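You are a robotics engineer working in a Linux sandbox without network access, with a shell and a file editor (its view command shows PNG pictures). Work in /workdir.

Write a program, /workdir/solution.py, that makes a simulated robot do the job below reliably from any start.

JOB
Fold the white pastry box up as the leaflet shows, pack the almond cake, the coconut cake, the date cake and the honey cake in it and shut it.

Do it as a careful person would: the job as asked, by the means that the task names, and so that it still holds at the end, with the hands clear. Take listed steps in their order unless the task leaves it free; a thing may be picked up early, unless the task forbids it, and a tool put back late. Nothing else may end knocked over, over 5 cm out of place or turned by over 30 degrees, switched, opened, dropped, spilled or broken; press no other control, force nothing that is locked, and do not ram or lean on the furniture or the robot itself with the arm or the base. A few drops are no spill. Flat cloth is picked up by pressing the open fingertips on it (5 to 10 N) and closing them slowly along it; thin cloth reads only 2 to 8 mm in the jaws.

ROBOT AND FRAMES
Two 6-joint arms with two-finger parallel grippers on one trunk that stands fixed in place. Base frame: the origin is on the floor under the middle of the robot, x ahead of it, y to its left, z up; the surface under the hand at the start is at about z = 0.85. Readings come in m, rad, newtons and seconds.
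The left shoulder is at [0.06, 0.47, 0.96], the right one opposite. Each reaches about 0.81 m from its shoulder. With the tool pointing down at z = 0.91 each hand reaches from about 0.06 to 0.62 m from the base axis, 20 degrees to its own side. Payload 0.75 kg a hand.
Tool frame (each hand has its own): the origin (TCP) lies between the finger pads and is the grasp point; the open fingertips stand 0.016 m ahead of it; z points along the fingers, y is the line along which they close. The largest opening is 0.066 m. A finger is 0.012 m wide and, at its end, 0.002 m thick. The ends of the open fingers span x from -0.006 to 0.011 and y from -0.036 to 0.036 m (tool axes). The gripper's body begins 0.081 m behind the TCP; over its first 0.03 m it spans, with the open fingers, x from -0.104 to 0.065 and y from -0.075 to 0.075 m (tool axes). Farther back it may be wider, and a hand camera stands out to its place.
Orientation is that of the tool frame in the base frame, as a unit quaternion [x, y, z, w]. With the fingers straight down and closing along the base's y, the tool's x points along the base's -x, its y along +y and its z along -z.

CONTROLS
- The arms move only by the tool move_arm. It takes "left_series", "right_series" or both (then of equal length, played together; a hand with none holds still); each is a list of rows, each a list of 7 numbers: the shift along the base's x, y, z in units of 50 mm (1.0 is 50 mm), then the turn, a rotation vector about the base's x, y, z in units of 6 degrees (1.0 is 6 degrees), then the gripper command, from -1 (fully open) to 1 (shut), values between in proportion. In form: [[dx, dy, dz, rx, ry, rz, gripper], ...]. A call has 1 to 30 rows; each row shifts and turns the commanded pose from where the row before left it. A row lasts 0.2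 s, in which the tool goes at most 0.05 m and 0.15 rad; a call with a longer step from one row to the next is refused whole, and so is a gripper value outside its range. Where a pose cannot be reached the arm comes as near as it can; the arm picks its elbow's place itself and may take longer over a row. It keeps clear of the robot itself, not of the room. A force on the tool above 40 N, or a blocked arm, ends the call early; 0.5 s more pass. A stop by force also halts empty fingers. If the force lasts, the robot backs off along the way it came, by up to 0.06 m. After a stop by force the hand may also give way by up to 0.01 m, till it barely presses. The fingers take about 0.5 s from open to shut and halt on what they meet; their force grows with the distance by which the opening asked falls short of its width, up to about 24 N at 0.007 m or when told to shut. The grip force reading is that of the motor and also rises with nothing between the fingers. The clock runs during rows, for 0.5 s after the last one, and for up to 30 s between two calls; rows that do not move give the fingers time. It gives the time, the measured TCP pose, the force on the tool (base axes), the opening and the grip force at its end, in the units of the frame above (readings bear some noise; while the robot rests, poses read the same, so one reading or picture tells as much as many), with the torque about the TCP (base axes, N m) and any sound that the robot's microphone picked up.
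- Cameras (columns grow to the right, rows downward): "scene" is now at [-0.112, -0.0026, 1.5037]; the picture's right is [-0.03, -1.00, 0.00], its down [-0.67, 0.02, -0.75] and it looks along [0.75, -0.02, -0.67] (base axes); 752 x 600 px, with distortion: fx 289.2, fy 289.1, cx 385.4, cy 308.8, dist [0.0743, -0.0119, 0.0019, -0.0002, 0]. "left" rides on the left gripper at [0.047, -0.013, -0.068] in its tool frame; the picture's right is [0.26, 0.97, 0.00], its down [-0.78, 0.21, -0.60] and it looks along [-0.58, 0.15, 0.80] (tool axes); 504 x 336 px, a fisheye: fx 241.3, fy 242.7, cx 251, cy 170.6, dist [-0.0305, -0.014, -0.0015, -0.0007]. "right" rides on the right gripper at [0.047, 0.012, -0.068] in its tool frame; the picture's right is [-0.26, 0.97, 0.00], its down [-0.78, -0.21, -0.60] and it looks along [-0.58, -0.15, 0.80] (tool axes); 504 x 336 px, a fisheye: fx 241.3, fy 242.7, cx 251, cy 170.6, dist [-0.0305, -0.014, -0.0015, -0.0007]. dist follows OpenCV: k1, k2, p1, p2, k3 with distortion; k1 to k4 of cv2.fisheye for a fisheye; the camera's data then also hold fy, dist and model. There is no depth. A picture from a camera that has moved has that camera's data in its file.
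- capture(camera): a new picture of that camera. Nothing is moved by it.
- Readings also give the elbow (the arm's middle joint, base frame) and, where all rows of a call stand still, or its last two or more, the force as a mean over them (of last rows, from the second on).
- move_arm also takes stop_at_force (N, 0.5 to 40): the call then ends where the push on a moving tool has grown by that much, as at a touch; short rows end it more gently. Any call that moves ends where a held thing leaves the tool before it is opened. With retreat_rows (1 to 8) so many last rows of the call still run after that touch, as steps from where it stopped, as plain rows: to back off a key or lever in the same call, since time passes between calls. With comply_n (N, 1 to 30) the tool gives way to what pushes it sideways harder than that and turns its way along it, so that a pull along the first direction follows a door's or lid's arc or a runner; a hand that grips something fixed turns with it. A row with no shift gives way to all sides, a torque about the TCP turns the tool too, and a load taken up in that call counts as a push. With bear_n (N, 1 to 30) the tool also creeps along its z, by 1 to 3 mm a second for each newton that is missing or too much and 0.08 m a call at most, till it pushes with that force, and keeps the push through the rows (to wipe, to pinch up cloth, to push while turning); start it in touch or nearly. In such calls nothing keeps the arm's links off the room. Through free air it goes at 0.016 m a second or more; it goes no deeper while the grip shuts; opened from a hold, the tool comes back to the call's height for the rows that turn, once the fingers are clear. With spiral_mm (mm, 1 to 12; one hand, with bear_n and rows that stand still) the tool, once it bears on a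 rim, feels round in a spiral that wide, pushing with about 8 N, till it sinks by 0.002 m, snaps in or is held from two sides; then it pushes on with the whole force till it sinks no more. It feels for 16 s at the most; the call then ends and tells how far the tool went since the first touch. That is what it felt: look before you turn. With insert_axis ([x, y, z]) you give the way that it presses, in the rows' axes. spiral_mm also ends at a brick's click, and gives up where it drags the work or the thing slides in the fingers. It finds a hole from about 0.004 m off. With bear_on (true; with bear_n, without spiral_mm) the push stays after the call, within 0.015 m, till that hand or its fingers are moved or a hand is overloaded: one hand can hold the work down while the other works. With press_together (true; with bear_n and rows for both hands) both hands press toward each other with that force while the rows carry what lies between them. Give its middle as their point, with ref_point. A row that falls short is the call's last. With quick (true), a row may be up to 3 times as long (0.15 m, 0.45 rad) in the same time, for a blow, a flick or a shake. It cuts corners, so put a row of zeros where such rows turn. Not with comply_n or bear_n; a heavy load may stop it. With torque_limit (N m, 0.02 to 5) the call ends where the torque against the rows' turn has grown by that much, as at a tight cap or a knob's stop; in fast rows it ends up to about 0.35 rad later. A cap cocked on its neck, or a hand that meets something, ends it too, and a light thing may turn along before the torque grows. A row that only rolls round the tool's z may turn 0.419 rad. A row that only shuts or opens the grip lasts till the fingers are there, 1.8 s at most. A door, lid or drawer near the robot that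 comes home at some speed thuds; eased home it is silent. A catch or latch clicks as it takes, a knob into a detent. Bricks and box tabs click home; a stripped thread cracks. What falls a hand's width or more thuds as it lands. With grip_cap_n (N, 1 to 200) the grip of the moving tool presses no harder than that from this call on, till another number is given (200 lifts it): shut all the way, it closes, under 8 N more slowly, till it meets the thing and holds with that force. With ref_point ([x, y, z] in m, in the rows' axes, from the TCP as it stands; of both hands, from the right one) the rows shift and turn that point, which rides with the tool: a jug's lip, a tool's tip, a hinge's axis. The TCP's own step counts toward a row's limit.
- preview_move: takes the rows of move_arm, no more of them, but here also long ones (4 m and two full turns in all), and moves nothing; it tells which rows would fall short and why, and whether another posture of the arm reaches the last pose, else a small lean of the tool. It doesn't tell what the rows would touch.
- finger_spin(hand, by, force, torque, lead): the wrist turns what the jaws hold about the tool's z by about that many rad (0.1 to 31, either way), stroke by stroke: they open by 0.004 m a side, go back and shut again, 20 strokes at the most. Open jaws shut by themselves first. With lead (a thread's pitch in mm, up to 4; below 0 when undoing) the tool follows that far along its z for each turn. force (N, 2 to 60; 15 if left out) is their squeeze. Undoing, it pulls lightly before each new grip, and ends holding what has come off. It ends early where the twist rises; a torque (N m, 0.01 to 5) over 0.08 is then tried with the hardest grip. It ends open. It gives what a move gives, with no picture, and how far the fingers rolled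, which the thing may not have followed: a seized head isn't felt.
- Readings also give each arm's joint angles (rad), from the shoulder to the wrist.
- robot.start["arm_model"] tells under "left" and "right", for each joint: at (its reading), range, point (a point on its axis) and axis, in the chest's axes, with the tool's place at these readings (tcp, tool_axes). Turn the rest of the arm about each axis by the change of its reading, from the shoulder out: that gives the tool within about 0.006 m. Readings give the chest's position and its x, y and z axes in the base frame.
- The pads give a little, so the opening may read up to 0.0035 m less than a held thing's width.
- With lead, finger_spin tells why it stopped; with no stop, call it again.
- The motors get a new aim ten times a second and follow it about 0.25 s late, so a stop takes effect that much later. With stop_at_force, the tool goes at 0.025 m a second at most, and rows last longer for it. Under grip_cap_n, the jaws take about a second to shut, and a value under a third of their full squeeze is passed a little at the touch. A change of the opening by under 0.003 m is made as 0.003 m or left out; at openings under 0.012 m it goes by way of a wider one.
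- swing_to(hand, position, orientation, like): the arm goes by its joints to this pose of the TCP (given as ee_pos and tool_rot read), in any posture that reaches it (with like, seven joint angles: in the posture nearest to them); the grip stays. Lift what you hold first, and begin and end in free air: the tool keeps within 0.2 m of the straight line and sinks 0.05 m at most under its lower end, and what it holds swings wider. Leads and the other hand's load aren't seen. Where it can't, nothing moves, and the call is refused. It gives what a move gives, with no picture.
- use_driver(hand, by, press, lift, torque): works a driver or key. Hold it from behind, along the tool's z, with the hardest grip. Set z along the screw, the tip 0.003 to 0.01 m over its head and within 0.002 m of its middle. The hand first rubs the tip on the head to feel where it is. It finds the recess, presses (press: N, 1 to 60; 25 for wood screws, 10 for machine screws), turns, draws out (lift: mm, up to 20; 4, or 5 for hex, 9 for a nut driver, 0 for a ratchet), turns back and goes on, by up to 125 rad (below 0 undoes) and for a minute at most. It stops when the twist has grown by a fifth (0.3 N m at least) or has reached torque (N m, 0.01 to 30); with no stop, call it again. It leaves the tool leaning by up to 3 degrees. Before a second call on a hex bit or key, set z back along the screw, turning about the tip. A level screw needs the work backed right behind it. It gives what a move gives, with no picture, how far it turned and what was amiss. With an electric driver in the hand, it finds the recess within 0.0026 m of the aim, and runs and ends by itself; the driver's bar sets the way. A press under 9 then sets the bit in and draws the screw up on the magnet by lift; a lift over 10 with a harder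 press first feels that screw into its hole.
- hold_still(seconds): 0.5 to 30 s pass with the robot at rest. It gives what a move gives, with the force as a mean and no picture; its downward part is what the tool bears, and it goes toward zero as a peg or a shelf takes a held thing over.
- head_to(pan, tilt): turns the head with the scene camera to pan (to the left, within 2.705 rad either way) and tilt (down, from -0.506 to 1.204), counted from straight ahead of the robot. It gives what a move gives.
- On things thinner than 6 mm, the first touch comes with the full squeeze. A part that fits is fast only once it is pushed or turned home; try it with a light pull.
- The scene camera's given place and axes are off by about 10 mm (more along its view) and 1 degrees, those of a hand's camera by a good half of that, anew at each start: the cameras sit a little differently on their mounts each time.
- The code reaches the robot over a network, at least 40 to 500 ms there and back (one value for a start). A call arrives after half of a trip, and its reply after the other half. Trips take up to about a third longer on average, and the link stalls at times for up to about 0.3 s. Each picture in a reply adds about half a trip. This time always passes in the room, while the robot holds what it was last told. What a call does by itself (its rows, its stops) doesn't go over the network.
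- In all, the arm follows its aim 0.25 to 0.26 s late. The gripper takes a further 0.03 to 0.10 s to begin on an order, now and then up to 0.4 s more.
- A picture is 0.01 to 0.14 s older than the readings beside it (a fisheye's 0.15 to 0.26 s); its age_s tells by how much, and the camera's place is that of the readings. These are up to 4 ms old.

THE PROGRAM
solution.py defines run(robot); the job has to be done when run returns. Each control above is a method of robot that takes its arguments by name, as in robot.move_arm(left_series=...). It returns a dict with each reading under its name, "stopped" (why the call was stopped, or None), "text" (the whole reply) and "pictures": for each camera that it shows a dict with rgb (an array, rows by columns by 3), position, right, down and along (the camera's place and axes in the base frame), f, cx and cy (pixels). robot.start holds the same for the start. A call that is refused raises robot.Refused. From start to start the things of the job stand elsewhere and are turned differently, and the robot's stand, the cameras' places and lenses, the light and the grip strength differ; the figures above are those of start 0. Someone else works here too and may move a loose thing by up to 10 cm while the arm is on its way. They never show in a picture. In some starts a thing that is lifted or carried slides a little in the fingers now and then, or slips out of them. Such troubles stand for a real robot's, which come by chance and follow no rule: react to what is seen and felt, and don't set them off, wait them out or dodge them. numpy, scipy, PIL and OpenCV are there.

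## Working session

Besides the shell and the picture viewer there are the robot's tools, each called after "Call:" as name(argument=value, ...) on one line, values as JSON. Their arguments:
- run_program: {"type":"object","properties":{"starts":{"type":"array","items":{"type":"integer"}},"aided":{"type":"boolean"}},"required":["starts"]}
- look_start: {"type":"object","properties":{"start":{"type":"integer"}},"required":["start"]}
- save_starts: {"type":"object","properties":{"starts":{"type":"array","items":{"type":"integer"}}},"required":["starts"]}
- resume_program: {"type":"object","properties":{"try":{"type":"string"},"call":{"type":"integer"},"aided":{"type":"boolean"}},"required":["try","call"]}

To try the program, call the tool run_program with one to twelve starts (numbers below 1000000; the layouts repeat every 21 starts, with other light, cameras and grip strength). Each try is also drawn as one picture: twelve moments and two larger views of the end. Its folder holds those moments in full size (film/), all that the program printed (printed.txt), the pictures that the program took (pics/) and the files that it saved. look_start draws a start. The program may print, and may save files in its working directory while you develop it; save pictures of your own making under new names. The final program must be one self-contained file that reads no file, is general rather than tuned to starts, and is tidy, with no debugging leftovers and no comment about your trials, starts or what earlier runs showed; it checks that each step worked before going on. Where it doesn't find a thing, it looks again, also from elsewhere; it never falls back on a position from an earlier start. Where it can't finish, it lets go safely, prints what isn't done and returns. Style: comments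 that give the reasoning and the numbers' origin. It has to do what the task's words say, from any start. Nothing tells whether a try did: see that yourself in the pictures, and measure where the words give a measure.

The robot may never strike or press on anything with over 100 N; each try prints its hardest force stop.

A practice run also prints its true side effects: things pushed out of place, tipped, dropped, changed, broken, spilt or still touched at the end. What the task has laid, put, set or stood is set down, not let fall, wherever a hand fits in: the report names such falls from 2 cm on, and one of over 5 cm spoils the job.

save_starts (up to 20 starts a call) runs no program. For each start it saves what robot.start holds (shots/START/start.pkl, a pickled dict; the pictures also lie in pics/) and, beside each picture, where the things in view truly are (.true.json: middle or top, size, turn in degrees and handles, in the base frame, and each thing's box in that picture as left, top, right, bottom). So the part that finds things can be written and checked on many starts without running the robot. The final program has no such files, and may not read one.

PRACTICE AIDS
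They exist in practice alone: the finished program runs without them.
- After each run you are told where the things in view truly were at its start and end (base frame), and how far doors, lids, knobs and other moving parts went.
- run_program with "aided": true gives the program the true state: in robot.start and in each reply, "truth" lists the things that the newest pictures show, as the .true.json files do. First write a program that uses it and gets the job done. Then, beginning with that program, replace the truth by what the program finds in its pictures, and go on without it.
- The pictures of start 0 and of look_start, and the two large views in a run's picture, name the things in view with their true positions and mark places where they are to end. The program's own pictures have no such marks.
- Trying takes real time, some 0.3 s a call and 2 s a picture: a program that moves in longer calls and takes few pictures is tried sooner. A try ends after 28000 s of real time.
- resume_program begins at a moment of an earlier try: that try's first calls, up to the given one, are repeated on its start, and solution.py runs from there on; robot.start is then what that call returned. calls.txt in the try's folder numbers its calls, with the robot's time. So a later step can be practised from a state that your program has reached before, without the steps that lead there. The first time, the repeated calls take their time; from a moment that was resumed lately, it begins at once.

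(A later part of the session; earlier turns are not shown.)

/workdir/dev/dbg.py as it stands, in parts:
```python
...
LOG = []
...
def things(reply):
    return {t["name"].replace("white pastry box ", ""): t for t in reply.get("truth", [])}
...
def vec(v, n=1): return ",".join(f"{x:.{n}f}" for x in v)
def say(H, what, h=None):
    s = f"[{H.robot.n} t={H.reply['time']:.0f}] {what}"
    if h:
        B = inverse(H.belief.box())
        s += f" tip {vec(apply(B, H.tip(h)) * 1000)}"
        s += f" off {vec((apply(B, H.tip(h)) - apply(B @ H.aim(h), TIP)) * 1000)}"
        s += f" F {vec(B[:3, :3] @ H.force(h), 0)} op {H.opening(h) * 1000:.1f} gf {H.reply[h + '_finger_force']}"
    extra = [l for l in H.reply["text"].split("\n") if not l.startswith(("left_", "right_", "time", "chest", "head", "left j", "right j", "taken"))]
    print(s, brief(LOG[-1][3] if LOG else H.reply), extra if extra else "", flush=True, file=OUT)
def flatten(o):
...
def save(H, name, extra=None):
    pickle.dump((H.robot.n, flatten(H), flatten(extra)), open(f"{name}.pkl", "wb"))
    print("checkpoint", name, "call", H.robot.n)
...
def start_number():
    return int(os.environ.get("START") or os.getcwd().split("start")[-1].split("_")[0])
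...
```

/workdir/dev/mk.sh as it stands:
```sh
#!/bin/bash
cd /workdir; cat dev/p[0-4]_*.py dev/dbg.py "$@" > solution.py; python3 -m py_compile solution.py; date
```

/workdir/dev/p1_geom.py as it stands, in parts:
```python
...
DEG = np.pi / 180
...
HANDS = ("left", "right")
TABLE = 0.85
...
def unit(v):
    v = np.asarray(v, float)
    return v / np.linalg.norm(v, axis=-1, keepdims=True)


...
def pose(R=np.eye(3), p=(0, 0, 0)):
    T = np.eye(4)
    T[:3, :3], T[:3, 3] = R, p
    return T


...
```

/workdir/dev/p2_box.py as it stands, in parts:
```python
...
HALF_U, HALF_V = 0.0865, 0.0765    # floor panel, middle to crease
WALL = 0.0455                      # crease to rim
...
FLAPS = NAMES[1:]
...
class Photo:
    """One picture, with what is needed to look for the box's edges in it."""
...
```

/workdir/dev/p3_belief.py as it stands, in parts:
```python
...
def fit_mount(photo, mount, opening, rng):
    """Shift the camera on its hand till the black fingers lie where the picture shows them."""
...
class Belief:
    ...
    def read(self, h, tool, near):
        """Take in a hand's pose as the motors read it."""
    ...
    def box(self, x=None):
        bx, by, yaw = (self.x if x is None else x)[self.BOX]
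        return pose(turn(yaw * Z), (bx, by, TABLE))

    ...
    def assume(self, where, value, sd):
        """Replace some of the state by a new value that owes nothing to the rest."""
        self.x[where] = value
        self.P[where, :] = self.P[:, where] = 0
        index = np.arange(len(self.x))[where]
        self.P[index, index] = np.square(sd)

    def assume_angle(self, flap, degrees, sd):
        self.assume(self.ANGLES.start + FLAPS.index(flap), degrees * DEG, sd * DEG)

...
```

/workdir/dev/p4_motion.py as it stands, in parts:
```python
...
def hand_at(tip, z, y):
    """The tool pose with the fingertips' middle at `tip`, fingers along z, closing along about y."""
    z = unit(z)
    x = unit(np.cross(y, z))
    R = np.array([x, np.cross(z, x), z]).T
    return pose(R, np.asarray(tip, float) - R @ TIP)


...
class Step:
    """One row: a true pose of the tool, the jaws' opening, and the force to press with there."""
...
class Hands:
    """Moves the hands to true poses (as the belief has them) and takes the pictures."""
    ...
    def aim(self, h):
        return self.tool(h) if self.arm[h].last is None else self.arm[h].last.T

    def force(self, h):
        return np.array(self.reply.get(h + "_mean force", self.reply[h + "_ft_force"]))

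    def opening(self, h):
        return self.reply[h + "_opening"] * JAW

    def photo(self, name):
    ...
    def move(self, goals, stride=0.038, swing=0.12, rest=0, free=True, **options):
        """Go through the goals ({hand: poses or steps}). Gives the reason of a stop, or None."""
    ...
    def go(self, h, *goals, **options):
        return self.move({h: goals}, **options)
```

```bash
cd /workdir; for k in 0 21 42 63 84; do echo "== $k"; tail -n +5 runs/012_start$k/out.txt | sed 's/box 410,189,-94//'; done
```

```text
== 0
[8 t=10] hold tip 34.4,26.9,1.7 off 4.4,-3.1,-2.8 F -10,4,14 op 0.0 gf 19.2   
[9 t=11] over tip -118.3,-12.9,10.0 off -0.2,-2.9,0.2 F 1,-1,2 op 40.3 gf 0.1   
[10 t=12] down tip -118.8,-11.2,1.9 off -0.7,-1.2,-0.1 F 1,0,1 op 40.3 gf 0.1   
[11 t=14] in tip -107.8,-12.2,2.0 off 4.3,-2.2,0.1 F -9,-7,1 op 42.0 gf 3.2 box 409,188,-94  
[13 t=15] a 0 -> 0.2 tip -107.3,-12.1,2.1 off 4.7,-2.1,0.2 F -10,-4,0 op 42.0 gf 3.7 box 409,187,-94  
[14 t=16] a 1 -> 1.8 tip -107.1,-12.2,3.3 off 5.0,-2.2,0.5 F -6,1,-2 op 42.0 gf 3.9 box 409,187,-94 ls=2 
[15 t=18] a 2 -> 2.0 tip -107.0,-12.0,3.5 off 5.1,-2.0,-0.0 F -7,0,-4 op 42.0 gf 3.5 box 410,187,-94 ls=2 
[16 t=19] a 4 -> 1.1 tip -91.8,-16.6,7.3 off 20.2,-6.6,2.2 F 1,-0,-2 op 40.3 gf 0.0 box 410,187,-94  
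[17 t=20] a 6 -> 1.1 tip -91.7,-17.0,8.7 off 20.2,-7.0,2.0 F 1,0,-3 op 40.3 gf 0.1 box 410,187,-94  
[18 t=21] a 8 -> 1.1 tip -91.8,-17.4,10.1 off 19.9,-7.4,1.8 F 1,-0,-4 op 40.3 gf 0.0 box 410,187,-94  
[19 t=22] a 11 -> 1.1 tip -91.8,-17.6,11.2 off 19.5,-7.6,0.5 F -1,-1,-3 op 40.3 gf 0.1 box 410,187,-94  
[20 t=23] off tip -117.2,-10.9,33.4 off -2.6,-0.9,2.5 F 0,-0,-3 op 40.3 gf 0.0 box 410,187,-94  
[23 t=26] end box 409,185,-94  
== 21
[8 t=8] hold tip 30.7,33.8,4.3 off 0.7,3.8,-0.2 F -1,0,16 op 0.0 gf 19.6   
[9 t=10] over tip -120.1,-10.6,15.3 off -1.4,-0.6,2.1 F 1,0,3 op 40.5 gf 0.1   
[10 t=11] down tip -119.6,-10.0,4.6 off -1.0,-0.0,-1.2 F 1,-0,4 op 40.2 gf 0.1   
[11 t=13] in tip -110.3,-12.4,4.8 off 2.4,-2.4,-1.0 F -10,-7,2 op 41.9 gf 3.7   
[13 t=14] a 0 -> 0.7 tip -110.2,-12.3,5.3 off 2.5,-2.3,-0.5 F -9,-4,-2 op 41.9 gf 3.9   
[14 t=15] a 1 -> 1.5 tip -109.9,-12.4,5.8 off 2.8,-2.4,-0.8 F -8,-2,-4 op 41.9 gf 4.2  ls=2 
[15 t=16] a 2 -> 1.8 tip -109.8,-12.5,6.1 off 2.9,-2.5,-1.3 F -9,-1,-3 op 41.9 gf 4.1  ls=2 
[16 t=17] a 4 -> 2.6 tip -109.8,-12.6,6.7 off 2.7,-2.6,-2.3 F -9,-0,-4 op 41.9 gf 3.6  ls=3 
[17 t=18] a 6 -> 3.6 tip -109.8,-12.6,7.3 off 2.6,-2.6,-3.3 F -8,0,-5 op 41.9 gf 4.1 box 410,188,-94 ls=4 
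[18 t=19] a 8 -> 4.5 tip -109.7,-12.9,8.3 off 2.5,-2.9,-3.9 F -9,1,-6 op 41.9 gf 3.6 box 410,188,-94 ls=4 
[19 t=20] a 11 -> 6.8 tip -109.7,-12.8,10.2 off 2.1,-2.8,-4.3 F -8,-1,-6 op 41.9 gf 3.5 box 410,188,-94 ls=7 
[20 t=21] a 14 -> 9.0 tip -109.4,-13.2,11.5 off 1.9,-3.2,-5.3 F -8,1,-5 op 41.9 gf 3.9 box 410,188,-94 ls=9 
[21 t=22] a 17 -> 10.9 tip -109.2,-13.2,13.2 off 1.5,-3.2,-5.9 F -8,0,-6 op 41.9 gf 3.2 box 410,188,-94 ls=11 
[22 t=22] a 20 -> 0.0 tip -91.1,-18.5,19.3 off 18.8,-8.5,-2.1 F 1,-1,-4 op 40.5 gf 0.0 box 410,188,-94  
[23 t=23] off tip -117.5,-10.4,32.3 off -2.3,-0.4,-2.0 F -1,0,-3 op 40.5 gf 0.0 box 410,188,-94  
[26 t=26] end box 408,185,-94  
== 42
[8 t=10] hold tip 32.3,29.6,1.8 off 2.3,-0.4,-2.7 F -4,1,15 op 0.0 gf 25.2   
[9 t=11] over tip -118.8,-10.1,10.5 off -0.7,-0.1,0.7 F 1,0,2 op 40.4 gf 0.2   
[10 t=12] down tip -118.8,-10.4,1.1 off -0.7,-0.4,-0.9 F -0,-1,2 op 40.4 gf 0.1   
[11 t=14] in tip -110.6,-11.3,1.3 off 1.5,-1.3,-0.6 F -6,-6,3 op 41.1 gf 2.2   
[13 t=15] a 0 -> 0.1 tip -110.4,-11.3,1.3 off 1.7,-1.3,-0.6 F -6,-2,-1 op 41.1 gf 2.5   
[14 t=16] a 1 -> 0.3 tip -110.3,-11.5,1.5 off 1.8,-1.5,-1.2 F -5,1,-4 op 41.1 gf 2.9   
[15 t=17] a 2 -> 0.7 tip -110.2,-11.5,1.7 off 1.9,-1.5,-1.8 F -5,-0,-3 op 41.1 gf 3.1   
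[16 t=18] a 4 -> 1.6 tip -110.0,-11.5,2.4 off 2.0,-1.5,-2.7 F -5,1,-4 op 41.1 gf 2.2  ls=2 
[17 t=20] a 6 -> 3.3 tip -109.8,-11.5,3.8 off 2.0,-1.5,-2.9 F -4,1,-5 op 41.1 gf 2.2  ls=3 
[18 t=21] a 8 -> 5.0 tip -109.9,-11.7,5.2 off 1.8,-1.7,-3.1 F -5,1,-5 op 41.1 gf 1.8  ls=5 
[19 t=22] a 11 -> 0.6 tip -100.3,-13.9,9.9 off 10.9,-3.9,-0.7 F -0,-1,-3 op 40.4 gf 0.1   
[20 t=23] off tip -115.5,-10.6,30.0 off -0.8,-0.6,-0.9 F 1,-1,-4 op 40.4 gf 0.1   
[23 t=25] end box 408,186,-94  
== 63
[10 t=17] dragged -150,-88,0 tip 93.2,-75.5,2.7 off -5.1,8.1,-0.1 F 3,6,6 op 68.3 gf 0.0 box 318,132,-96  
[14 t=24] dragged -86,-46,0 tip 52.3,-15.3,2.6 off -2.8,5.0,-0.2 F 2,5,4 op 68.3 gf 0.1 box 265,101,-97  
[18 t=30] dragged -9,-1,0 tip -0.4,55.6,2.6 off -2.9,4.0,-0.2 F 3,7,5 op 68.3 gf 0.0 box 260,100,-97  
[21 t=33] see left  match 0.81 est 259.0,101.1,-97.0  box 259,101,-97  
[22 t=33] see right  match 0.89 est 259.0,101.1,-96.9  box 259,101,-97  
[24 t=38] hold tip 24.1,30.3,1.3 off 4.1,0.3,-2.7 F -1,2,13 op 0.0 gf 22.2 box 259,101,-97  
[25 t=40] beside tip -123.5,-61.5,12.0 off 0.1,-1.5,6.5 F -19,-9,30 op 40.1 gf 0.0 box 259,101,-97  
[26 t=41] under tip -122.6,-60.8,12.5 off 0.0,0.0,-0.0 F 1,2,-1 op 40.5 gf 0.1 box 259,101,-97  ['stops so far: 1, the hardest at 56 N', 'stopped in row 2 (left hand): the force on the tool passed its limit at 56 N (the readings are from after the stop); the commanded pose is now the measured one']
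[28 t=45] arc 45 tip -93.9,-58.5,40.7 off 0.3,1.5,3.8 F -1,-0,-4 op 40.5 gf 0.1 box 259,101,-97  ['stops so far: 1, the hardest at 56 N']
[30 t=48] see right  match 0.55 est 259.0,101.0,-97.0  box 259,101,-97  ['stops so far: 1, the hardest at 56 N']
[32 t=53] hold tip -22.1,27.0,2.9 off -2.1,-3.0,-0.6 F -0,1,12 op 0.0 gf 21.8 box 259,101,-97  ['stops so far: 1, the hardest at 56 N']
[33 t=55] beside tip 118.5,-59.0,21.9 off -5.1,1.0,16.4 F 1,1,2 op 40.5 gf 0.0 box 259,101,-97  ['stops so far: 1, the hardest at 56 N']
[34 t=57] under tip 101.3,-59.4,18.0 off -4.8,0.6,11.5 F 6,-0,1 op 40.5 gf 0.0 box 259,101,-97  ['stops so far: 1, the hardest at 56 N']
[35 t=60] arc 45 tip 89.2,-58.9,46.9 off -5.0,1.1,10.0 F 1,1,-3 op 40.5 gf 0.0 box 259,101,-97  ['stops so far: 1, the hardest at 56 N']
[37 t=62] see left  match 0.84 est 257.9,102.1,-96.9  box 258,102,-97  ['stops so far: 1, the hardest at 56 N']
[38 t=62] see right  match 0.70 est 258.0,102.1,-96.9  box 258,102,-97  ['stops so far: 1, the hardest at 56 N']
[39 t=62] end box 258,102,-97  ['stops so far: 1, the hardest at 56 N']
== 84
[10 t=11] dragged -150,-88,0 tip 94.5,-77.3,3.2 off -3.5,6.4,0.4 F 4,6,5 op 67.9 gf 0.0 box 329,138,-98  
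[14 t=16] dragged -102,-55,0 tip 66.7,-29.5,3.2 off -2.0,3.3,0.4 F 2,6,7 op 68.2 gf 0.2 box 265,102,-101  
[18 t=20] dragged -9,-3,0 tip 1.6,56.1,3.1 off -2.9,4.1,0.3 F 2,7,4 op 67.9 gf 0.0 box 261,101,-102  
[21 t=22] see left  match 0.79 est 259.0,100.1,-101.9  box 259,100,-102  
[22 t=22] see right  match 0.86 est 259.0,100.2,-101.9  box 259,100,-102  
[24 t=25] hold tip 22.9,30.5,1.9 off 2.9,0.5,-2.1 F -2,-1,14 op 0.0 gf 17.4 box 259,100,-102  
[25 t=27] beside tip -124.9,-62.9,12.5 off -0.0,0.0,0.0 F 0,-1,-1 op 40.1 gf 0.1 box 259,100,-102  ['stops so far: 1, the hardest at 40 N', 'stopped in row 5 (left hand): the force on the tool passed its limit at 40 N (the readings are from after the stop); the commanded pose is now the measured one']
[26 t=29] under tip -103.2,-53.2,12.5 off 2.9,6.8,6.0 F -4,-3,7 op 39.7 gf 0.1 box 257,91,-97  ['stops so far: 1, the hardest at 40 N']
[28 t=31] arc 45 tip -92.6,-57.0,40.8 off 1.5,3.0,3.9 F -0,-0,-4 op 40.4 gf 0.0 box 257,91,-97  ['stops so far: 1, the hardest at 40 N']
[30 t=33] see right  match 0.74 est 257.0,91.0,-97.0  box 257,91,-97  ['stops so far: 1, the hardest at 40 N']
[32 t=37] hold tip -24.0,29.2,3.4 off -4.0,-0.8,-0.1 F -2,-1,11 op 0.0 gf 17.1 box 257,91,-97  ['stops so far: 1, the hardest at 40 N']
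[33 t=39] beside tip 116.3,-59.4,21.6 off -7.3,0.6,16.1 F -1,-0,2 op 40.4 gf 0.2 box 257,91,-97  ['stops so far: 1, the hardest at 40 N']
[34 t=40] under tip 100.1,-58.9,17.4 off -6.0,1.1,10.9 F 5,-0,1 op 40.4 gf 0.1 box 257,91,-97  ['stops so far: 1, the hardest at 40 N']
[35 t=42] arc 45 tip 88.6,-59.4,46.4 off -5.5,0.6,9.5 F 1,1,-3 op 40.4 gf 0.1 box 257,91,-97  ['stops so far: 1, the hardest at 40 N']
[37 t=44] see left  match 0.82 est 255.9,92.1,-96.9  box 256,92,-97  ['stops so far: 1, the hardest at 40 N']
[38 t=44] see right  match 0.70 est 256.0,92.0,-96.8  box 256,92,-97  ['stops so far: 1, the hardest at 40 N']
[39 t=44] end box 256,92,-97  ['stops so far: 1, the hardest at 40 N']
```

```bash
cd /workdir; cat > dev/xh.py <<'E'

L, R = HANDS
def tilted(u, v):
    return unit([np.tan(u * DEG), np.tan(v * DEG), -1])

def see(H, name, tag="", loud=False):
    ph = H.photo(name); b = H.belief
    if name != "scene" and name not in b.mount:
        b.mount[name], w = fit_mount(ph, b.given_mount[name], H.opening(name), b.rng)
    m = b.see(name, ph)
    if loud: say(H, f"see {name} {tag} match {m:.2f} est {vec(b.x[b.BOX] * (1000, 1000, 1 / DEG))} ")

def cheat(H):
    b = H.belief; t = things(LOG[-1][3]); x = t.get("white pastry box")
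    if x: b.assume(b.BOX, [x["centre"][0], x["centre"][1], x["yaw"] * DEG], [0.0005, 0.0005, 0.005])
    for n, v in t.items():
        n = {"front wall": "front", "wall top": "top", "inner wall": "inner", "back wall": "back", "lid flap": "tuck"}.get(n, n.replace("lid wing", "wing"))
        if n in FLAPS: b.assume_angle(n, v["now"], 0.7)

def angle(n): return things(LOG[-1][3]).get(n, {"now": -1})["now"]

class Lab:
    def __init__(s, H): s.H, s.b = H, H.belief
    def at(s, p, z, y): return s.b.box() @ hand_at(p, z, y)
    def F(s, f): return s.b.box()[:3, :3] @ np.array(f, float)
    def begin(s, robot):
        H, b, at = s.H, s.b, s.at
        t = things(robot.start)["white pastry box"]
        b.assume(b.BOX, [t["centre"][0], t["centre"][1], t["yaw"] * DEG], [0.001, 0.001, 0.005])
        b.see("scene", Photo(robot.start["pictures"]["scene"]))
        H.move({L: [at((-0.02, 0.0, 0.10), tilted(0, 0), -X)], R: [at((0.22, -0.05, 0.10), tilted(-20, 0), -X)]}, rest=2); see(H, L); see(H, R)
    def drag(s, goal, n=3):
        H, b, at = s.H, s.b, s.at
        for k in range(n):
            d = np.r_[goal, TABLE] - b.box()[:3, 3]
            if np.linalg.norm(d) < 0.012: break
            d = d * 1.55 * min(1, 0.13 / np.linalg.norm(d))
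            T = at((-0.02, 0.06, 0.0028), tilted(0, 0), -X)
            H.go(L, pose(p=0.03 * Z) @ T, pose(p=0.01 * Z) @ T, Step(T, push=(0, 0, -8)), Step(pose(p=d) @ T, push=(0, 0, -8)), pose(p=d + 0.03 * Z) @ T, stride=0.02)
            cheat(H); say(H, "dragged")
    def hold(s, h, p, z, N=15, y=-X, side=(0, 0, 0)):
        H = s.H; T = s.at(p, z, y)
        H.go(h, Step(pose(p=0.06 * Z) @ T, 0.0), pose(p=0.015 * Z) @ T, T, Step(T, push=(0, 0, -N)))
        more = N + 1.3 * (N - H.force(h)[2])
        H.go(h, Step(T, push=np.array([0, 0, -more]) + s.F(side))); say(H, "hold", h)
    def padder(s, c, o, tilt, sign, gap=0.04, lean=0):
        c = np.array(c, float); z = -o * np.sin(tilt * DEG) - Z * np.cos(tilt * DEG); low = o * np.cos(tilt * DEG) - Z * np.sin(tilt * DEG)
        return lambda rad, a, w=0.0014: s.at(c + rad * (o * np.cos(a * DEG) + Z * np.sin(a * DEG)) + w * Z - low * gap / 2, z, sign * low)
    def flick(s, h, name, c, o, r, tilt, N, sign, tops=(18, 36)):
        H = s.H; pad = s.padder(c, o, tilt, sign); dw = 0.0024 * np.sin(tilt * DEG)
        H.go(h, Step(pad(r + 0.006, 0, 0.03), 0.04), pad(r + 0.006, 0, 0.008))
        H.go(h, pad(r + 0.005, 0, dw), Step(pad(r + 0.005, 0, dw), push=(0, 0, -6)), Step(pad(r, 0, dw), push=s.F(-N * o - 5 * Z)), stride=0.003, rest=2); say(H, "in", h)
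        now = 0
        for top in tops:
            H.go(h, *[Step(pad(r, a, dw), push=s.F(-N * (o * np.cos(a * DEG) + Z * np.sin(a * DEG)))) for a in np.linspace(now, top, 7)], rest=1); say(H, f"flick {top}", h); now = top
        H.go(h, pad(r + 0.008, now - 5), pad(r + 0.012, 10), stride=0.01, free=False); say(H, "back")
    def series(s, h, name, pad, tops, r0=0.034, enough=83):
        H = s.H; now = 0
        for top in tops:
            rad = lambda a: max(0.034, r0 - 0.002 * max(a - 10, 0))
            H.go(h, *[pad(rad(a), a) for a in list(range(now + 10, top, 10)) + [top]], stride=0.015, free=False, rest=2); say(H, f"arc {top}", h)
            if angle(name) < 10: return
            now = max(10, top - 60)
            H.go(h, *[pad(rad(a), a) for a in range(top - 10, now - 1, -10)], stride=0.015, free=False); say(H, "released")
            if angle(name) > enough: break
        H.go(h, pad(0.04, 40), pad(0.04, 40, 0.06))
E
cat > dev/x7.py <<'E'


def work(robot):
    H = Hands(robot); b = H.belief; variant = start_number() // 21
    s = Lab(H); at = s.at; s.begin(robot)
    H.go(R, at((0.33, -0.08, 0.10), tilted(-10, 0), -X))
    s.drag((0.35, 0.10))
    H.move({L: [at((-0.13, -0.02, 0.04), tilted(15, 0), -X)], R: [at((0.08, 0, 0.06), tilted(-25, 0), -X)]}, rest=2); see(H, L); see(H, R, loud=True)
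    save(H, "placed")
    tilt, N = ((15, 15), (10, 15), (20, 13), (15, 19))[variant]
    s.hold(R, (0.02, 0.0, 0.004), tilted(-25, 5), 26, side=(-5, 0, 0))
    s.flick(L, "left side", (-HALF_U, 0, 0), -X, WALL, tilt, N, 1)
    if angle("left side") < 6: s.flick(L, "left side", (-HALF_U, 0, 0), -X, WALL, tilt, N + 3, 1)
    if angle("left side") < 6: return
    pad = s.padder((-HALF_U, 0, 0), -X, 35, 1)
    H.go(L, pad(WALL + 0.008, 0, 0.003), pad(0.036, 0, 0.003), stride=0.008, free=False)
    s.series(L, "left side", pad, (45, 70, 90, 105, 115, 125, 135, 145))
    H.go(R, pose(p=0.06 * Z) @ H.aim(R), Step(at((0.14, -0.02, 0.04), tilted(-15, 0), -X), 0.04), rest=2); cheat(H); see(H, R, loud=True)
    H.go(L, at((-0.11, 0.0, 0.09), tilted(20, 0), -X))
    s.hold(L, (-0.01, 0.0, 0.0035), tilted(15, 0), 26, side=(5, 0, 0))
    s.flick(R, "right side", (HALF_U, 0, 0), X, WALL, tilt, N, -1)
    if angle("right side") < 6: s.flick(R, "right side", (HALF_U, 0, 0), X, WALL, tilt, N + 3, -1)
    if angle("right side") < 6: return
    pad = s.padder((HALF_U, 0, 0), X, 35, -1)
    H.go(R, pad(WALL + 0.008, 0, 0.003), pad(0.036, 0, 0.003), stride=0.008, free=False)
    s.series(R, "right side", pad, (105, 115, 125, 135, 145))
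    H.go(L, pose(p=0.08 * Z) @ H.aim(L), rest=2); cheat(H); see(H, L, loud=True); see(H, R, loud=True); H.photo("scene"); say(H, "end"); save(H, "sides")
E
python3 - <<'E'
s=open('/workdir/dev/dbg.py').read()
s=s.replace('"right j", "taken"','"right j", "taken", "stops so far"').replace("extra if extra else","[e[:70] for e in extra] if any(extra) else")
open('/workdir/dev/dbg.py','w').write(s)
E
dev/mk.sh dev/xh.py dev/x7.py; for k in 0; do ANG=50 BOX=0.35,0.1,-97 START=$k python3 dev/fake.py 0 2>&1 | tail -2; tail -1 /tmp/out.txt | cut -c1-100; done
```

```text
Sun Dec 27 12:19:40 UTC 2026
checkpoint placed call 9
checkpoint sides call 60
[60 t=115] end box 350,100,-97 bw=50 fw=50 iw=50 lfe=50 ls=50 rbe=50 rfe=50 rs=50 wt=50 
```

Call:
run_program(starts=[0,21,42,63], aided=true)

```text
start 0: the program ran to its end; ended at 82 s after 45 calls; force stops 0; side effects: none; picture: runs/013_start0/film.png
truly, at the start (base frame, m): white pastry box middle [0.41, 0.189, 0.851], turned -94.0 degrees; almond cake middle [0.371, -0.217, 0.864], turned -14.0 degrees; white pastry box inside top [0.412, 0.189, 0.853], turned -94.0 degrees; coconut cake middle [0.443, -0.173, 0.864], turned -104.0 degrees; date cake middle [0.327, -0.145, 0.863], turned -104.0 degrees; honey cake middle [0.399, -0.101, 0.863], turned -14.0 degrees; white pastry box right front ear middle [0.301, 0.088, 0.851], turned to -0.0 degrees (shut 90.0, open 0.0); cake salver middle [0.385, -0.159, 0.853], turned -59.0 degrees; white pastry box wall top middle [0.285, 0.198, 0.851], turned to -0.0 degrees (shut 90.0, open 0.0); white pastry box inner wall middle [0.26, 0.2, 0.851], turned to -0.0 degrees (shut 90.0, open 0.0); white pastry box front wall middle [0.311, 0.196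, 0.851], turned to -0.0 degrees (shut 90.0, open 0.0); white pastry box right side middle [0.402, 0.08, 0.851], turned to 0.0 degrees (shut 90.0, open 0.0); white pastry box left front ear middle [0.316, 0.305, 0.851], turned to -0.0 degrees (shut 90.0, open 0.0); white pastry box right back ear middle [0.5, 0.073, 0.851], turned to 0.0 degrees (shut 90.0, open 0.0); white pastry box left side middle [0.418, 0.298, 0.851], turned to 0.0 degrees (shut 90.0, open 0.0); white pastry box back wall middle [0.509, 0.182, 0.851], turned to -0.0 degrees (shut 90.0, open 0.0)
truly, at the end (base frame, m): white pastry box middle [0.364, 0.12, 0.851], turned -93.0 degrees; almond cake middle [0.371, -0.217, 0.864], turned -14.0 degrees; white pastry box inside top [0.366, 0.12, 0.853], turned -93.0 degrees; coconut cake middle [0.443, -0.173, 0.864], turned -104.0 degrees; date cake middle [0.327, -0.145, 0.863], turned -104.0 degrees; honey cake middle [0.399, -0.101, 0.863], turned -14.0 degrees; white pastry box right side middle [0.358, 0.011, 0.854], turned to 5.9 degrees (shut 90.0, open 0.0); white pastry box right back ear middle [0.456, 0.006, 0.854], turned to 0.2 degrees (shut 90.0, open 0.0); white pastry box right front ear middle [0.256, 0.018, 0.854], turned to 0.3 degrees (shut 90.0, open 0.0); white pastry box back wall middle [0.463, 0.114, 0.852], turned to 0.0 degrees (shut 90.0, open 0.0); white pastry box left side middle [0.37, 0.229, 0.855], turned to 8.0 degrees (shut 90.0, open 0.0); white pastry box front wall middle [0.265, 0.126, 0.852], turned to 0.0 degrees (shut 90.0, open 0.0); white pastry box wall top middle [0.239, 0.128, 0.852], turned to -0.0 degrees (shut 90.0, open 0.0); white pastry box left back ear middle [0.469, 0.223, 0.855], turned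 to 0.2 degrees (shut 90.0, open 0.0); white pastry box left front ear middle [0.269, 0.235, 0.855], turned to 0.1 degrees (shut 90.0, open 0.0); white pastry box inner wall middle [0.214, 0.129, 0.852], turned to -0.0 degrees (shut 90.0, open 0.0)
truly, parts that move: white pastry box right front ear turns from 90 (shut) to 0 (open) degrees: -0 at the start, -0 to 0.3 on the way, 0.3 at the end; white pastry box wall top turns from 90 (shut) to 0 (open) degrees: -0 at the start, -0 to -0 on the way, -0 at the end; white pastry box inner wall turns from 90 (shut) to 0 (open) degrees: -0 at the start, -0 to -0 on the way, -0 at the end; white pastry box front wall turns from 90 (shut) to 0 (open) degrees: -0 at the start, -0 to 0.1 on the way, 0 at the end; white pastry box right side turns from 90 (shut) to 0 (open) degrees: 0 at the start, 0 to 23.4 on the way, 5.9 at the end; white pastry box left front ear turns from 90 (shut) to 0 (open) degrees: -0 at the start, -0 to 0.1 on the way, 0.1 at the end; white pastry box right back ear turns from 90 (shut) to 0 (open) degrees: 0 at the start, 0 to 0.2 on the way, 0.2 at the end; white pastry box left side turns from 90 (shut) to 0 (open) degrees: 0 at the start, 0 to 24.9 on the way, 8 at the end
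checkpoint placed call 10
checkpoint sides call 45

start 21: the program ran to its end; ended at 112 s after 64 calls; force stops 0; side effects: none; picture: runs/013_start21/film.png
truly, at the start (base frame, m): white pastry box middle [0.41, 0.189, 0.851], turned -94.0 degrees; almond cake middle [0.371, -0.217, 0.864], turned -14.0 degrees; white pastry box inside top [0.412, 0.189, 0.853], turned -94.0 degrees; coconut cake middle [0.443, -0.173, 0.864], turned -104.0 degrees; date cake middle [0.327, -0.145, 0.863], turned -104.0 degrees; honey cake middle [0.399, -0.101, 0.863], turned -14.0 degrees; cake salver middle [0.385, -0.159, 0.853], turned -59.0 degrees; white pastry box right front ear middle [0.301, 0.088, 0.851], turned to -0.0 degrees (shut 90.0, open 0.0); white pastry box wall top middle [0.285, 0.198, 0.851], turned to -0.0 degrees (shut 90.0, open 0.0); white pastry box inner wall middle [0.26, 0.2, 0.851], turned to -0.0 degrees (shut 90.0, open 0.0); white pastry box front wall middle [0.311, 0.196, 0.851], turned to -0.0 degrees (shut 90.0, open 0.0); white pastry box right side middle [0.402, 0.08, 0.851], turned to 0.0 degrees (shut 90.0, open 0.0); white pastry box left front ear middle [0.316, 0.305, 0.851], turned to -0.0 degrees (shut 90.0, open 0.0); white pastry box right back ear middle [0.5, 0.073, 0.851], turned to 0.0 degrees (shut 90.0, open 0.0); white pastry box left side middle [0.418, 0.298, 0.851], turned to 0.0 degrees (shut 90.0, open 0.0); white pastry box back wall middle [0.509, 0.182, 0.851], turned to -0.0 degrees (shut 90.0, open 0.0)
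truly, at the end (base frame, m): white pastry box middle [0.353, 0.1, 0.851], turned -94.0 degrees; almond cake middle [0.371, -0.217, 0.864], turned -14.0 degrees; white pastry box inside top [0.355, 0.1, 0.853], turned -94.0 degrees; coconut cake middle [0.443, -0.173, 0.864], turned -104.0 degrees; date cake middle [0.327, -0.145, 0.863], turned -104.0 degrees; honey cake middle [0.399, -0.101, 0.863], turned -14.0 degrees; white pastry box right side middle [0.347, 0.008, 0.873], turned to 75.1 degrees (shut 90.0, open 0.0); white pastry box left side middle [0.359, 0.193, 0.873], turned to 72.6 degrees (shut 90.0, open 0.0); white pastry box right back ear middle [0.446, 0.002, 0.873], turned to -0.8 degrees (shut 90.0, open 0.0); white pastry box back wall middle [0.452, 0.094, 0.852], turned to 0.0 degrees (shut 90.0, open 0.0); white pastry box right front ear middle [0.246, 0.014, 0.873], turned to -0.8 degrees (shut 90.0, open 0.0); white pastry box left back ear middle [0.458, 0.187, 0.873], turned to -0.7 degrees (shut 90.0, open 0.0); white pastry box front wall middle [0.254, 0.107, 0.852], turned to 0.1 degrees (shut 90.0, open 0.0); white pastry box left front ear middle [0.258, 0.2, 0.873], turned to -0.7 degrees (shut 90.0, open 0.0); white pastry box wall top middle [0.228, 0.108, 0.852], turned to 0.0 degrees (shut 90.0, open 0.0); cake salver middle [0.385, -0.159, 0.853], turned -59.0 degrees
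truly, parts that move: white pastry box right front ear turns from 90 (shut) to 0 (open) degrees: -0 at the start, -8.5 to 0.3 on the way, -0.8 at the end; white pastry box wall top turns from 90 (shut) to 0 (open) degrees: -0 at the start, -0 to -0 on the way, 0 at the end; white pastry box inner wall turns from 90 (shut) to 0 (open) degrees: -0 at the start, -0 to -0 on the way, 0 at the end; white pastry box front wall turns from 90 (shut) to 0 (open) degrees: -0 at the start, -0 to 0.2 on the way, 0.1 at the end; white pastry box right side turns from 90 (shut) to 0 (open) degrees: 0 at the start, 0 to 139.1 on the way, 75.1 at the end; white pastry box left front ear turns from 90 (shut) to 0 (open) degrees: -0 at the start, -5.7 to 0.2 on the way, -0.7 at the end; white pastry box right back ear turns from 90 (shut) to 0 (open) degrees: 0 at the start, -8.5 to 0.3 on the way, -0.8 at the end; white pastry box left side turns from 90 (shut) to 0 (open) degrees: 0 at the start, 0 to 137.7 on the way, 72.6 at the end
checkpoint placed call 8
checkpoint sides call 64

start 42: the program ran to its end; ended at 34 s after 20 calls; force stops 0; side effects: cake box is still touched; picture: runs/013_start42/film.png
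truly, at the start (base frame, m): white pastry box middle [0.41, 0.189, 0.851], turned -94.0 degrees; almond cake middle [0.371, -0.217, 0.864], turned -14.0 degrees; white pastry box inside top [0.412, 0.189, 0.853], turned -94.0 degrees; coconut cake middle [0.443, -0.173, 0.864], turned -104.0 degrees; date cake middle [0.327, -0.145, 0.863], turned -104.0 degrees; honey cake middle [0.399, -0.101, 0.863], turned -14.0 degrees; white pastry box right front ear middle [0.301, 0.088, 0.851], turned to -0.0 degrees (shut 90.0, open 0.0); cake salver middle [0.385, -0.159, 0.853], turned -59.0 degrees; white pastry box wall top middle [0.285, 0.198, 0.851], turned to -0.0 degrees (shut 90.0, open 0.0); white pastry box inner wall middle [0.26, 0.2, 0.851], turned to -0.0 degrees (shut 90.0, open 0.0); white pastry box front wall middle [0.311, 0.196, 0.851], turned to -0.0 degrees (shut 90.0, open 0.0); white pastry box right side middle [0.402, 0.08, 0.851], turned to 0.0 degrees (shut 90.0, open 0.0); white pastry box left front ear middle [0.316, 0.305, 0.851], turned to -0.0 degrees (shut 90.0, open 0.0); white pastry box right back ear middle [0.5, 0.073, 0.851], turned to 0.0 degrees (shut 90.0, open 0.0); white pastry box left side middle [0.418, 0.298, 0.851], turned to 0.0 degrees (shut 90.0, open 0.0); white pastry box back wall middle [0.509, 0.182, 0.851], turned to -0.0 degrees (shut 90.0, open 0.0)
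truly, at the end (base frame, m): white pastry box middle [0.355, 0.094, 0.851], turned -93.0 degrees; almond cake middle [0.371, -0.217, 0.864], turned -14.0 degrees; white pastry box inside top [0.357, 0.094, 0.853], turned -93.0 degrees; coconut cake middle [0.443, -0.173, 0.864], turned -104.0 degrees; date cake middle [0.327, -0.145, 0.863], turned -104.0 degrees; honey cake middle [0.399, -0.101, 0.863], turned -14.0 degrees; white pastry box left side middle [0.361, 0.203, 0.851], turned to 0.0 degrees (shut 90.0, open 0.0); white pastry box right side middle [0.35, -0.015, 0.852], turned to 0.4 degrees (shut 90.0, open 0.0); white pastry box left back ear middle [0.459, 0.198, 0.852], turned to 0.3 degrees (shut 90.0, open 0.0); white pastry box front wall middle [0.256, 0.099, 0.852], turned to 0.4 degrees (shut 90.0, open 0.0); white pastry box back wall middle [0.454, 0.089, 0.851], turned to 0.1 degrees (shut 90.0, open 0.0); white pastry box left front ear middle [0.259, 0.208, 0.852], turned to 0.5 degrees (shut 90.0, open 0.0); white pastry box wall top middle [0.23, 0.1, 0.852], turned to -0.0 degrees (shut 90.0, open 0.0); white pastry box right back ear middle [0.448, -0.02, 0.852], turned to 0.4 degrees (shut 90.0, open 0.0); white pastry box right front ear middle [0.248, -0.01, 0.852], turned to 0.6 degrees (shut 90.0, open 0.0); white pastry box inner wall middle [0.205, 0.102, 0.852], turned to -0.0 degrees (shut 90.0, open 0.0)
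truly, parts that move: white pastry box right front ear turns from 90 (shut) to 0 (open) degrees: -0 at the start, -0 to 0.6 on the way, 0.6 at the end; white pastry box wall top turns from 90 (shut) to 0 (open) degrees: -0 at the start, -0 to -0 on the way, -0 at the end; white pastry box inner wall turns from 90 (shut) to 0 (open) degrees: -0 at the start, -0 to -0 on the way, -0 at the end; white pastry box front wall turns from 90 (shut) to 0 (open) degrees: -0 at the start, -0 to 0.5 on the way, 0.4 at the end; white pastry box right side turns from 90 (shut) to 0 (open) degrees: 0 at the start, 0 to 0.5 on the way, 0.4 at the end; white pastry box left front ear turns from 90 (shut) to 0 (open) degrees: -0 at the start, -0 to 0.5 on the way, 0.5 at the end; white pastry box right back ear turns from 90 (shut) to 0 (open) degrees: 0 at the start, 0 to 0.4 on the way, 0.4 at the end; white pastry box left side turns from 90 (shut) to 0 (open) degrees: 0 at the start, 0 to 12.3 on the way, 0 at the end
checkpoint placed call 8

start 63: the program ran to its end; ended at 128 s after 59 calls; force stops 0; side effects: none; picture: runs/013_start63/film.png
truly, at the start (base frame, m): white pastry box middle [0.41, 0.189, 0.851], turned -94.0 degrees; almond cake middle [0.371, -0.217, 0.864], turned -14.0 degrees; white pastry box inside top [0.412, 0.189, 0.853], turned -94.0 degrees; coconut cake middle [0.443, -0.173, 0.864], turned -104.0 degrees; date cake middle [0.327, -0.145, 0.863], turned -104.0 degrees; honey cake middle [0.399, -0.101, 0.863], turned -14.0 degrees; white pastry box right front ear middle [0.301, 0.088, 0.851], turned to -0.0 degrees (shut 90.0, open 0.0); white pastry box front wall middle [0.311, 0.196, 0.851], turned to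 -0.0 degrees (shut 90.0, open 0.0); white pastry box wall top middle [0.285, 0.198, 0.851], turned to -0.0 degrees (shut 90.0, open 0.0); white pastry box inner wall middle [0.26, 0.2, 0.851], turned to -0.0 degrees (shut 90.0, open 0.0); white pastry box right side middle [0.402, 0.08, 0.851], turned to 0.0 degrees (shut 90.0, open 0.0); white pastry box left front ear middle [0.316, 0.305, 0.851], turned to -0.0 degrees (shut 90.0, open 0.0); white pastry box left side middle [0.418, 0.298, 0.851], turned to 0.0 degrees (shut 90.0, open 0.0); white pastry box right back ear middle [0.5, 0.073, 0.851], turned to 0.0 degrees (shut 90.0, open 0.0); white pastry box back wall middle [0.509, 0.182, 0.851], turned to -0.0 degrees (shut 90.0, open 0.0); cake salver middle [0.385, -0.159, 0.853], turned -59.0 degrees
truly, at the end (base frame, m): white pastry box middle [0.354, 0.1, 0.851], turned -92.0 degrees; almond cake middle [0.371, -0.217, 0.864], turned -14.0 degrees; white pastry box inside top [0.355, 0.1, 0.853], turned -92.0 degrees; coconut cake middle [0.443, -0.173, 0.864], turned -104.0 degrees; date cake middle [0.327, -0.145, 0.863], turned -104.0 degrees; honey cake middle [0.399, -0.101, 0.863], turned -14.0 degrees; white pastry box right side middle [0.35, -0.008, 0.855], turned to 8.3 degrees (shut 90.0, open 0.0); white pastry box left side middle [0.357, 0.194, 0.873], turned to 73.0 degrees (shut 90.0, open 0.0); white pastry box right back ear middle [0.449, -0.011, 0.855], turned to 0.3 degrees (shut 90.0, open 0.0); white pastry box right front ear middle [0.249, -0.005, 0.855], turned to 0.2 degrees (shut 90.0, open 0.0); white pastry box back wall middle [0.453, 0.097, 0.852], turned to 0.0 degrees (shut 90.0, open 0.0); white pastry box front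 wall middle [0.255, 0.104, 0.852], turned to 0.0 degrees (shut 90.0, open 0.0); white pastry box left back ear middle [0.455, 0.191, 0.873], turned to -1.1 degrees (shut 90.0, open 0.0); white pastry box left front ear middle [0.255, 0.197, 0.873], turned to -1.1 degrees (shut 90.0, open 0.0); white pastry box wall top middle [0.229, 0.105, 0.852], turned to -0.1 degrees (shut 90.0, open 0.0); white pastry box inner wall middle [0.203, 0.105, 0.852], turned to -0.0 degrees (shut 90.0, open 0.0)
truly, parts that move: white pastry box right front ear turns from 90 (shut) to 0 (open) degrees: -0 at the start, -0 to 0.2 on the way, 0.2 at the end; white pastry box front wall turns from 90 (shut) to 0 (open) degrees: -0 at the start, -0 to 0.1 on the way, 0 at the end; white pastry box wall top turns from 90 (shut) to 0 (open) degrees: -0 at the start, -0.1 to -0 on the way, -0.1 at the end; white pastry box inner wall turns from 90 (shut) to 0 (open) degrees: -0 at the start, -0 to -0 on the way, -0 at the end; white pastry box right side turns from 90 (shut) to 0 (open) degrees: 0 at the start, 0 to 25 on the way, 8.3 at the end; white pastry box left front ear turns from 90 (shut) to 0 (open) degrees: -0 at the start, -2.1 to 0.2 on the way, -1.1 at the end; white pastry box left side turns from 90 (shut) to 0 (open) degrees: 0 at the start, 0 to 135.6 on the way, 73 at the end; white pastry box right back ear turns from 90 (shut) to 0 (open) degrees: 0 at the start, 0 to 0.3 on the way, 0.3 at the end
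checkpoint placed call 8
checkpoint sides call 59
```

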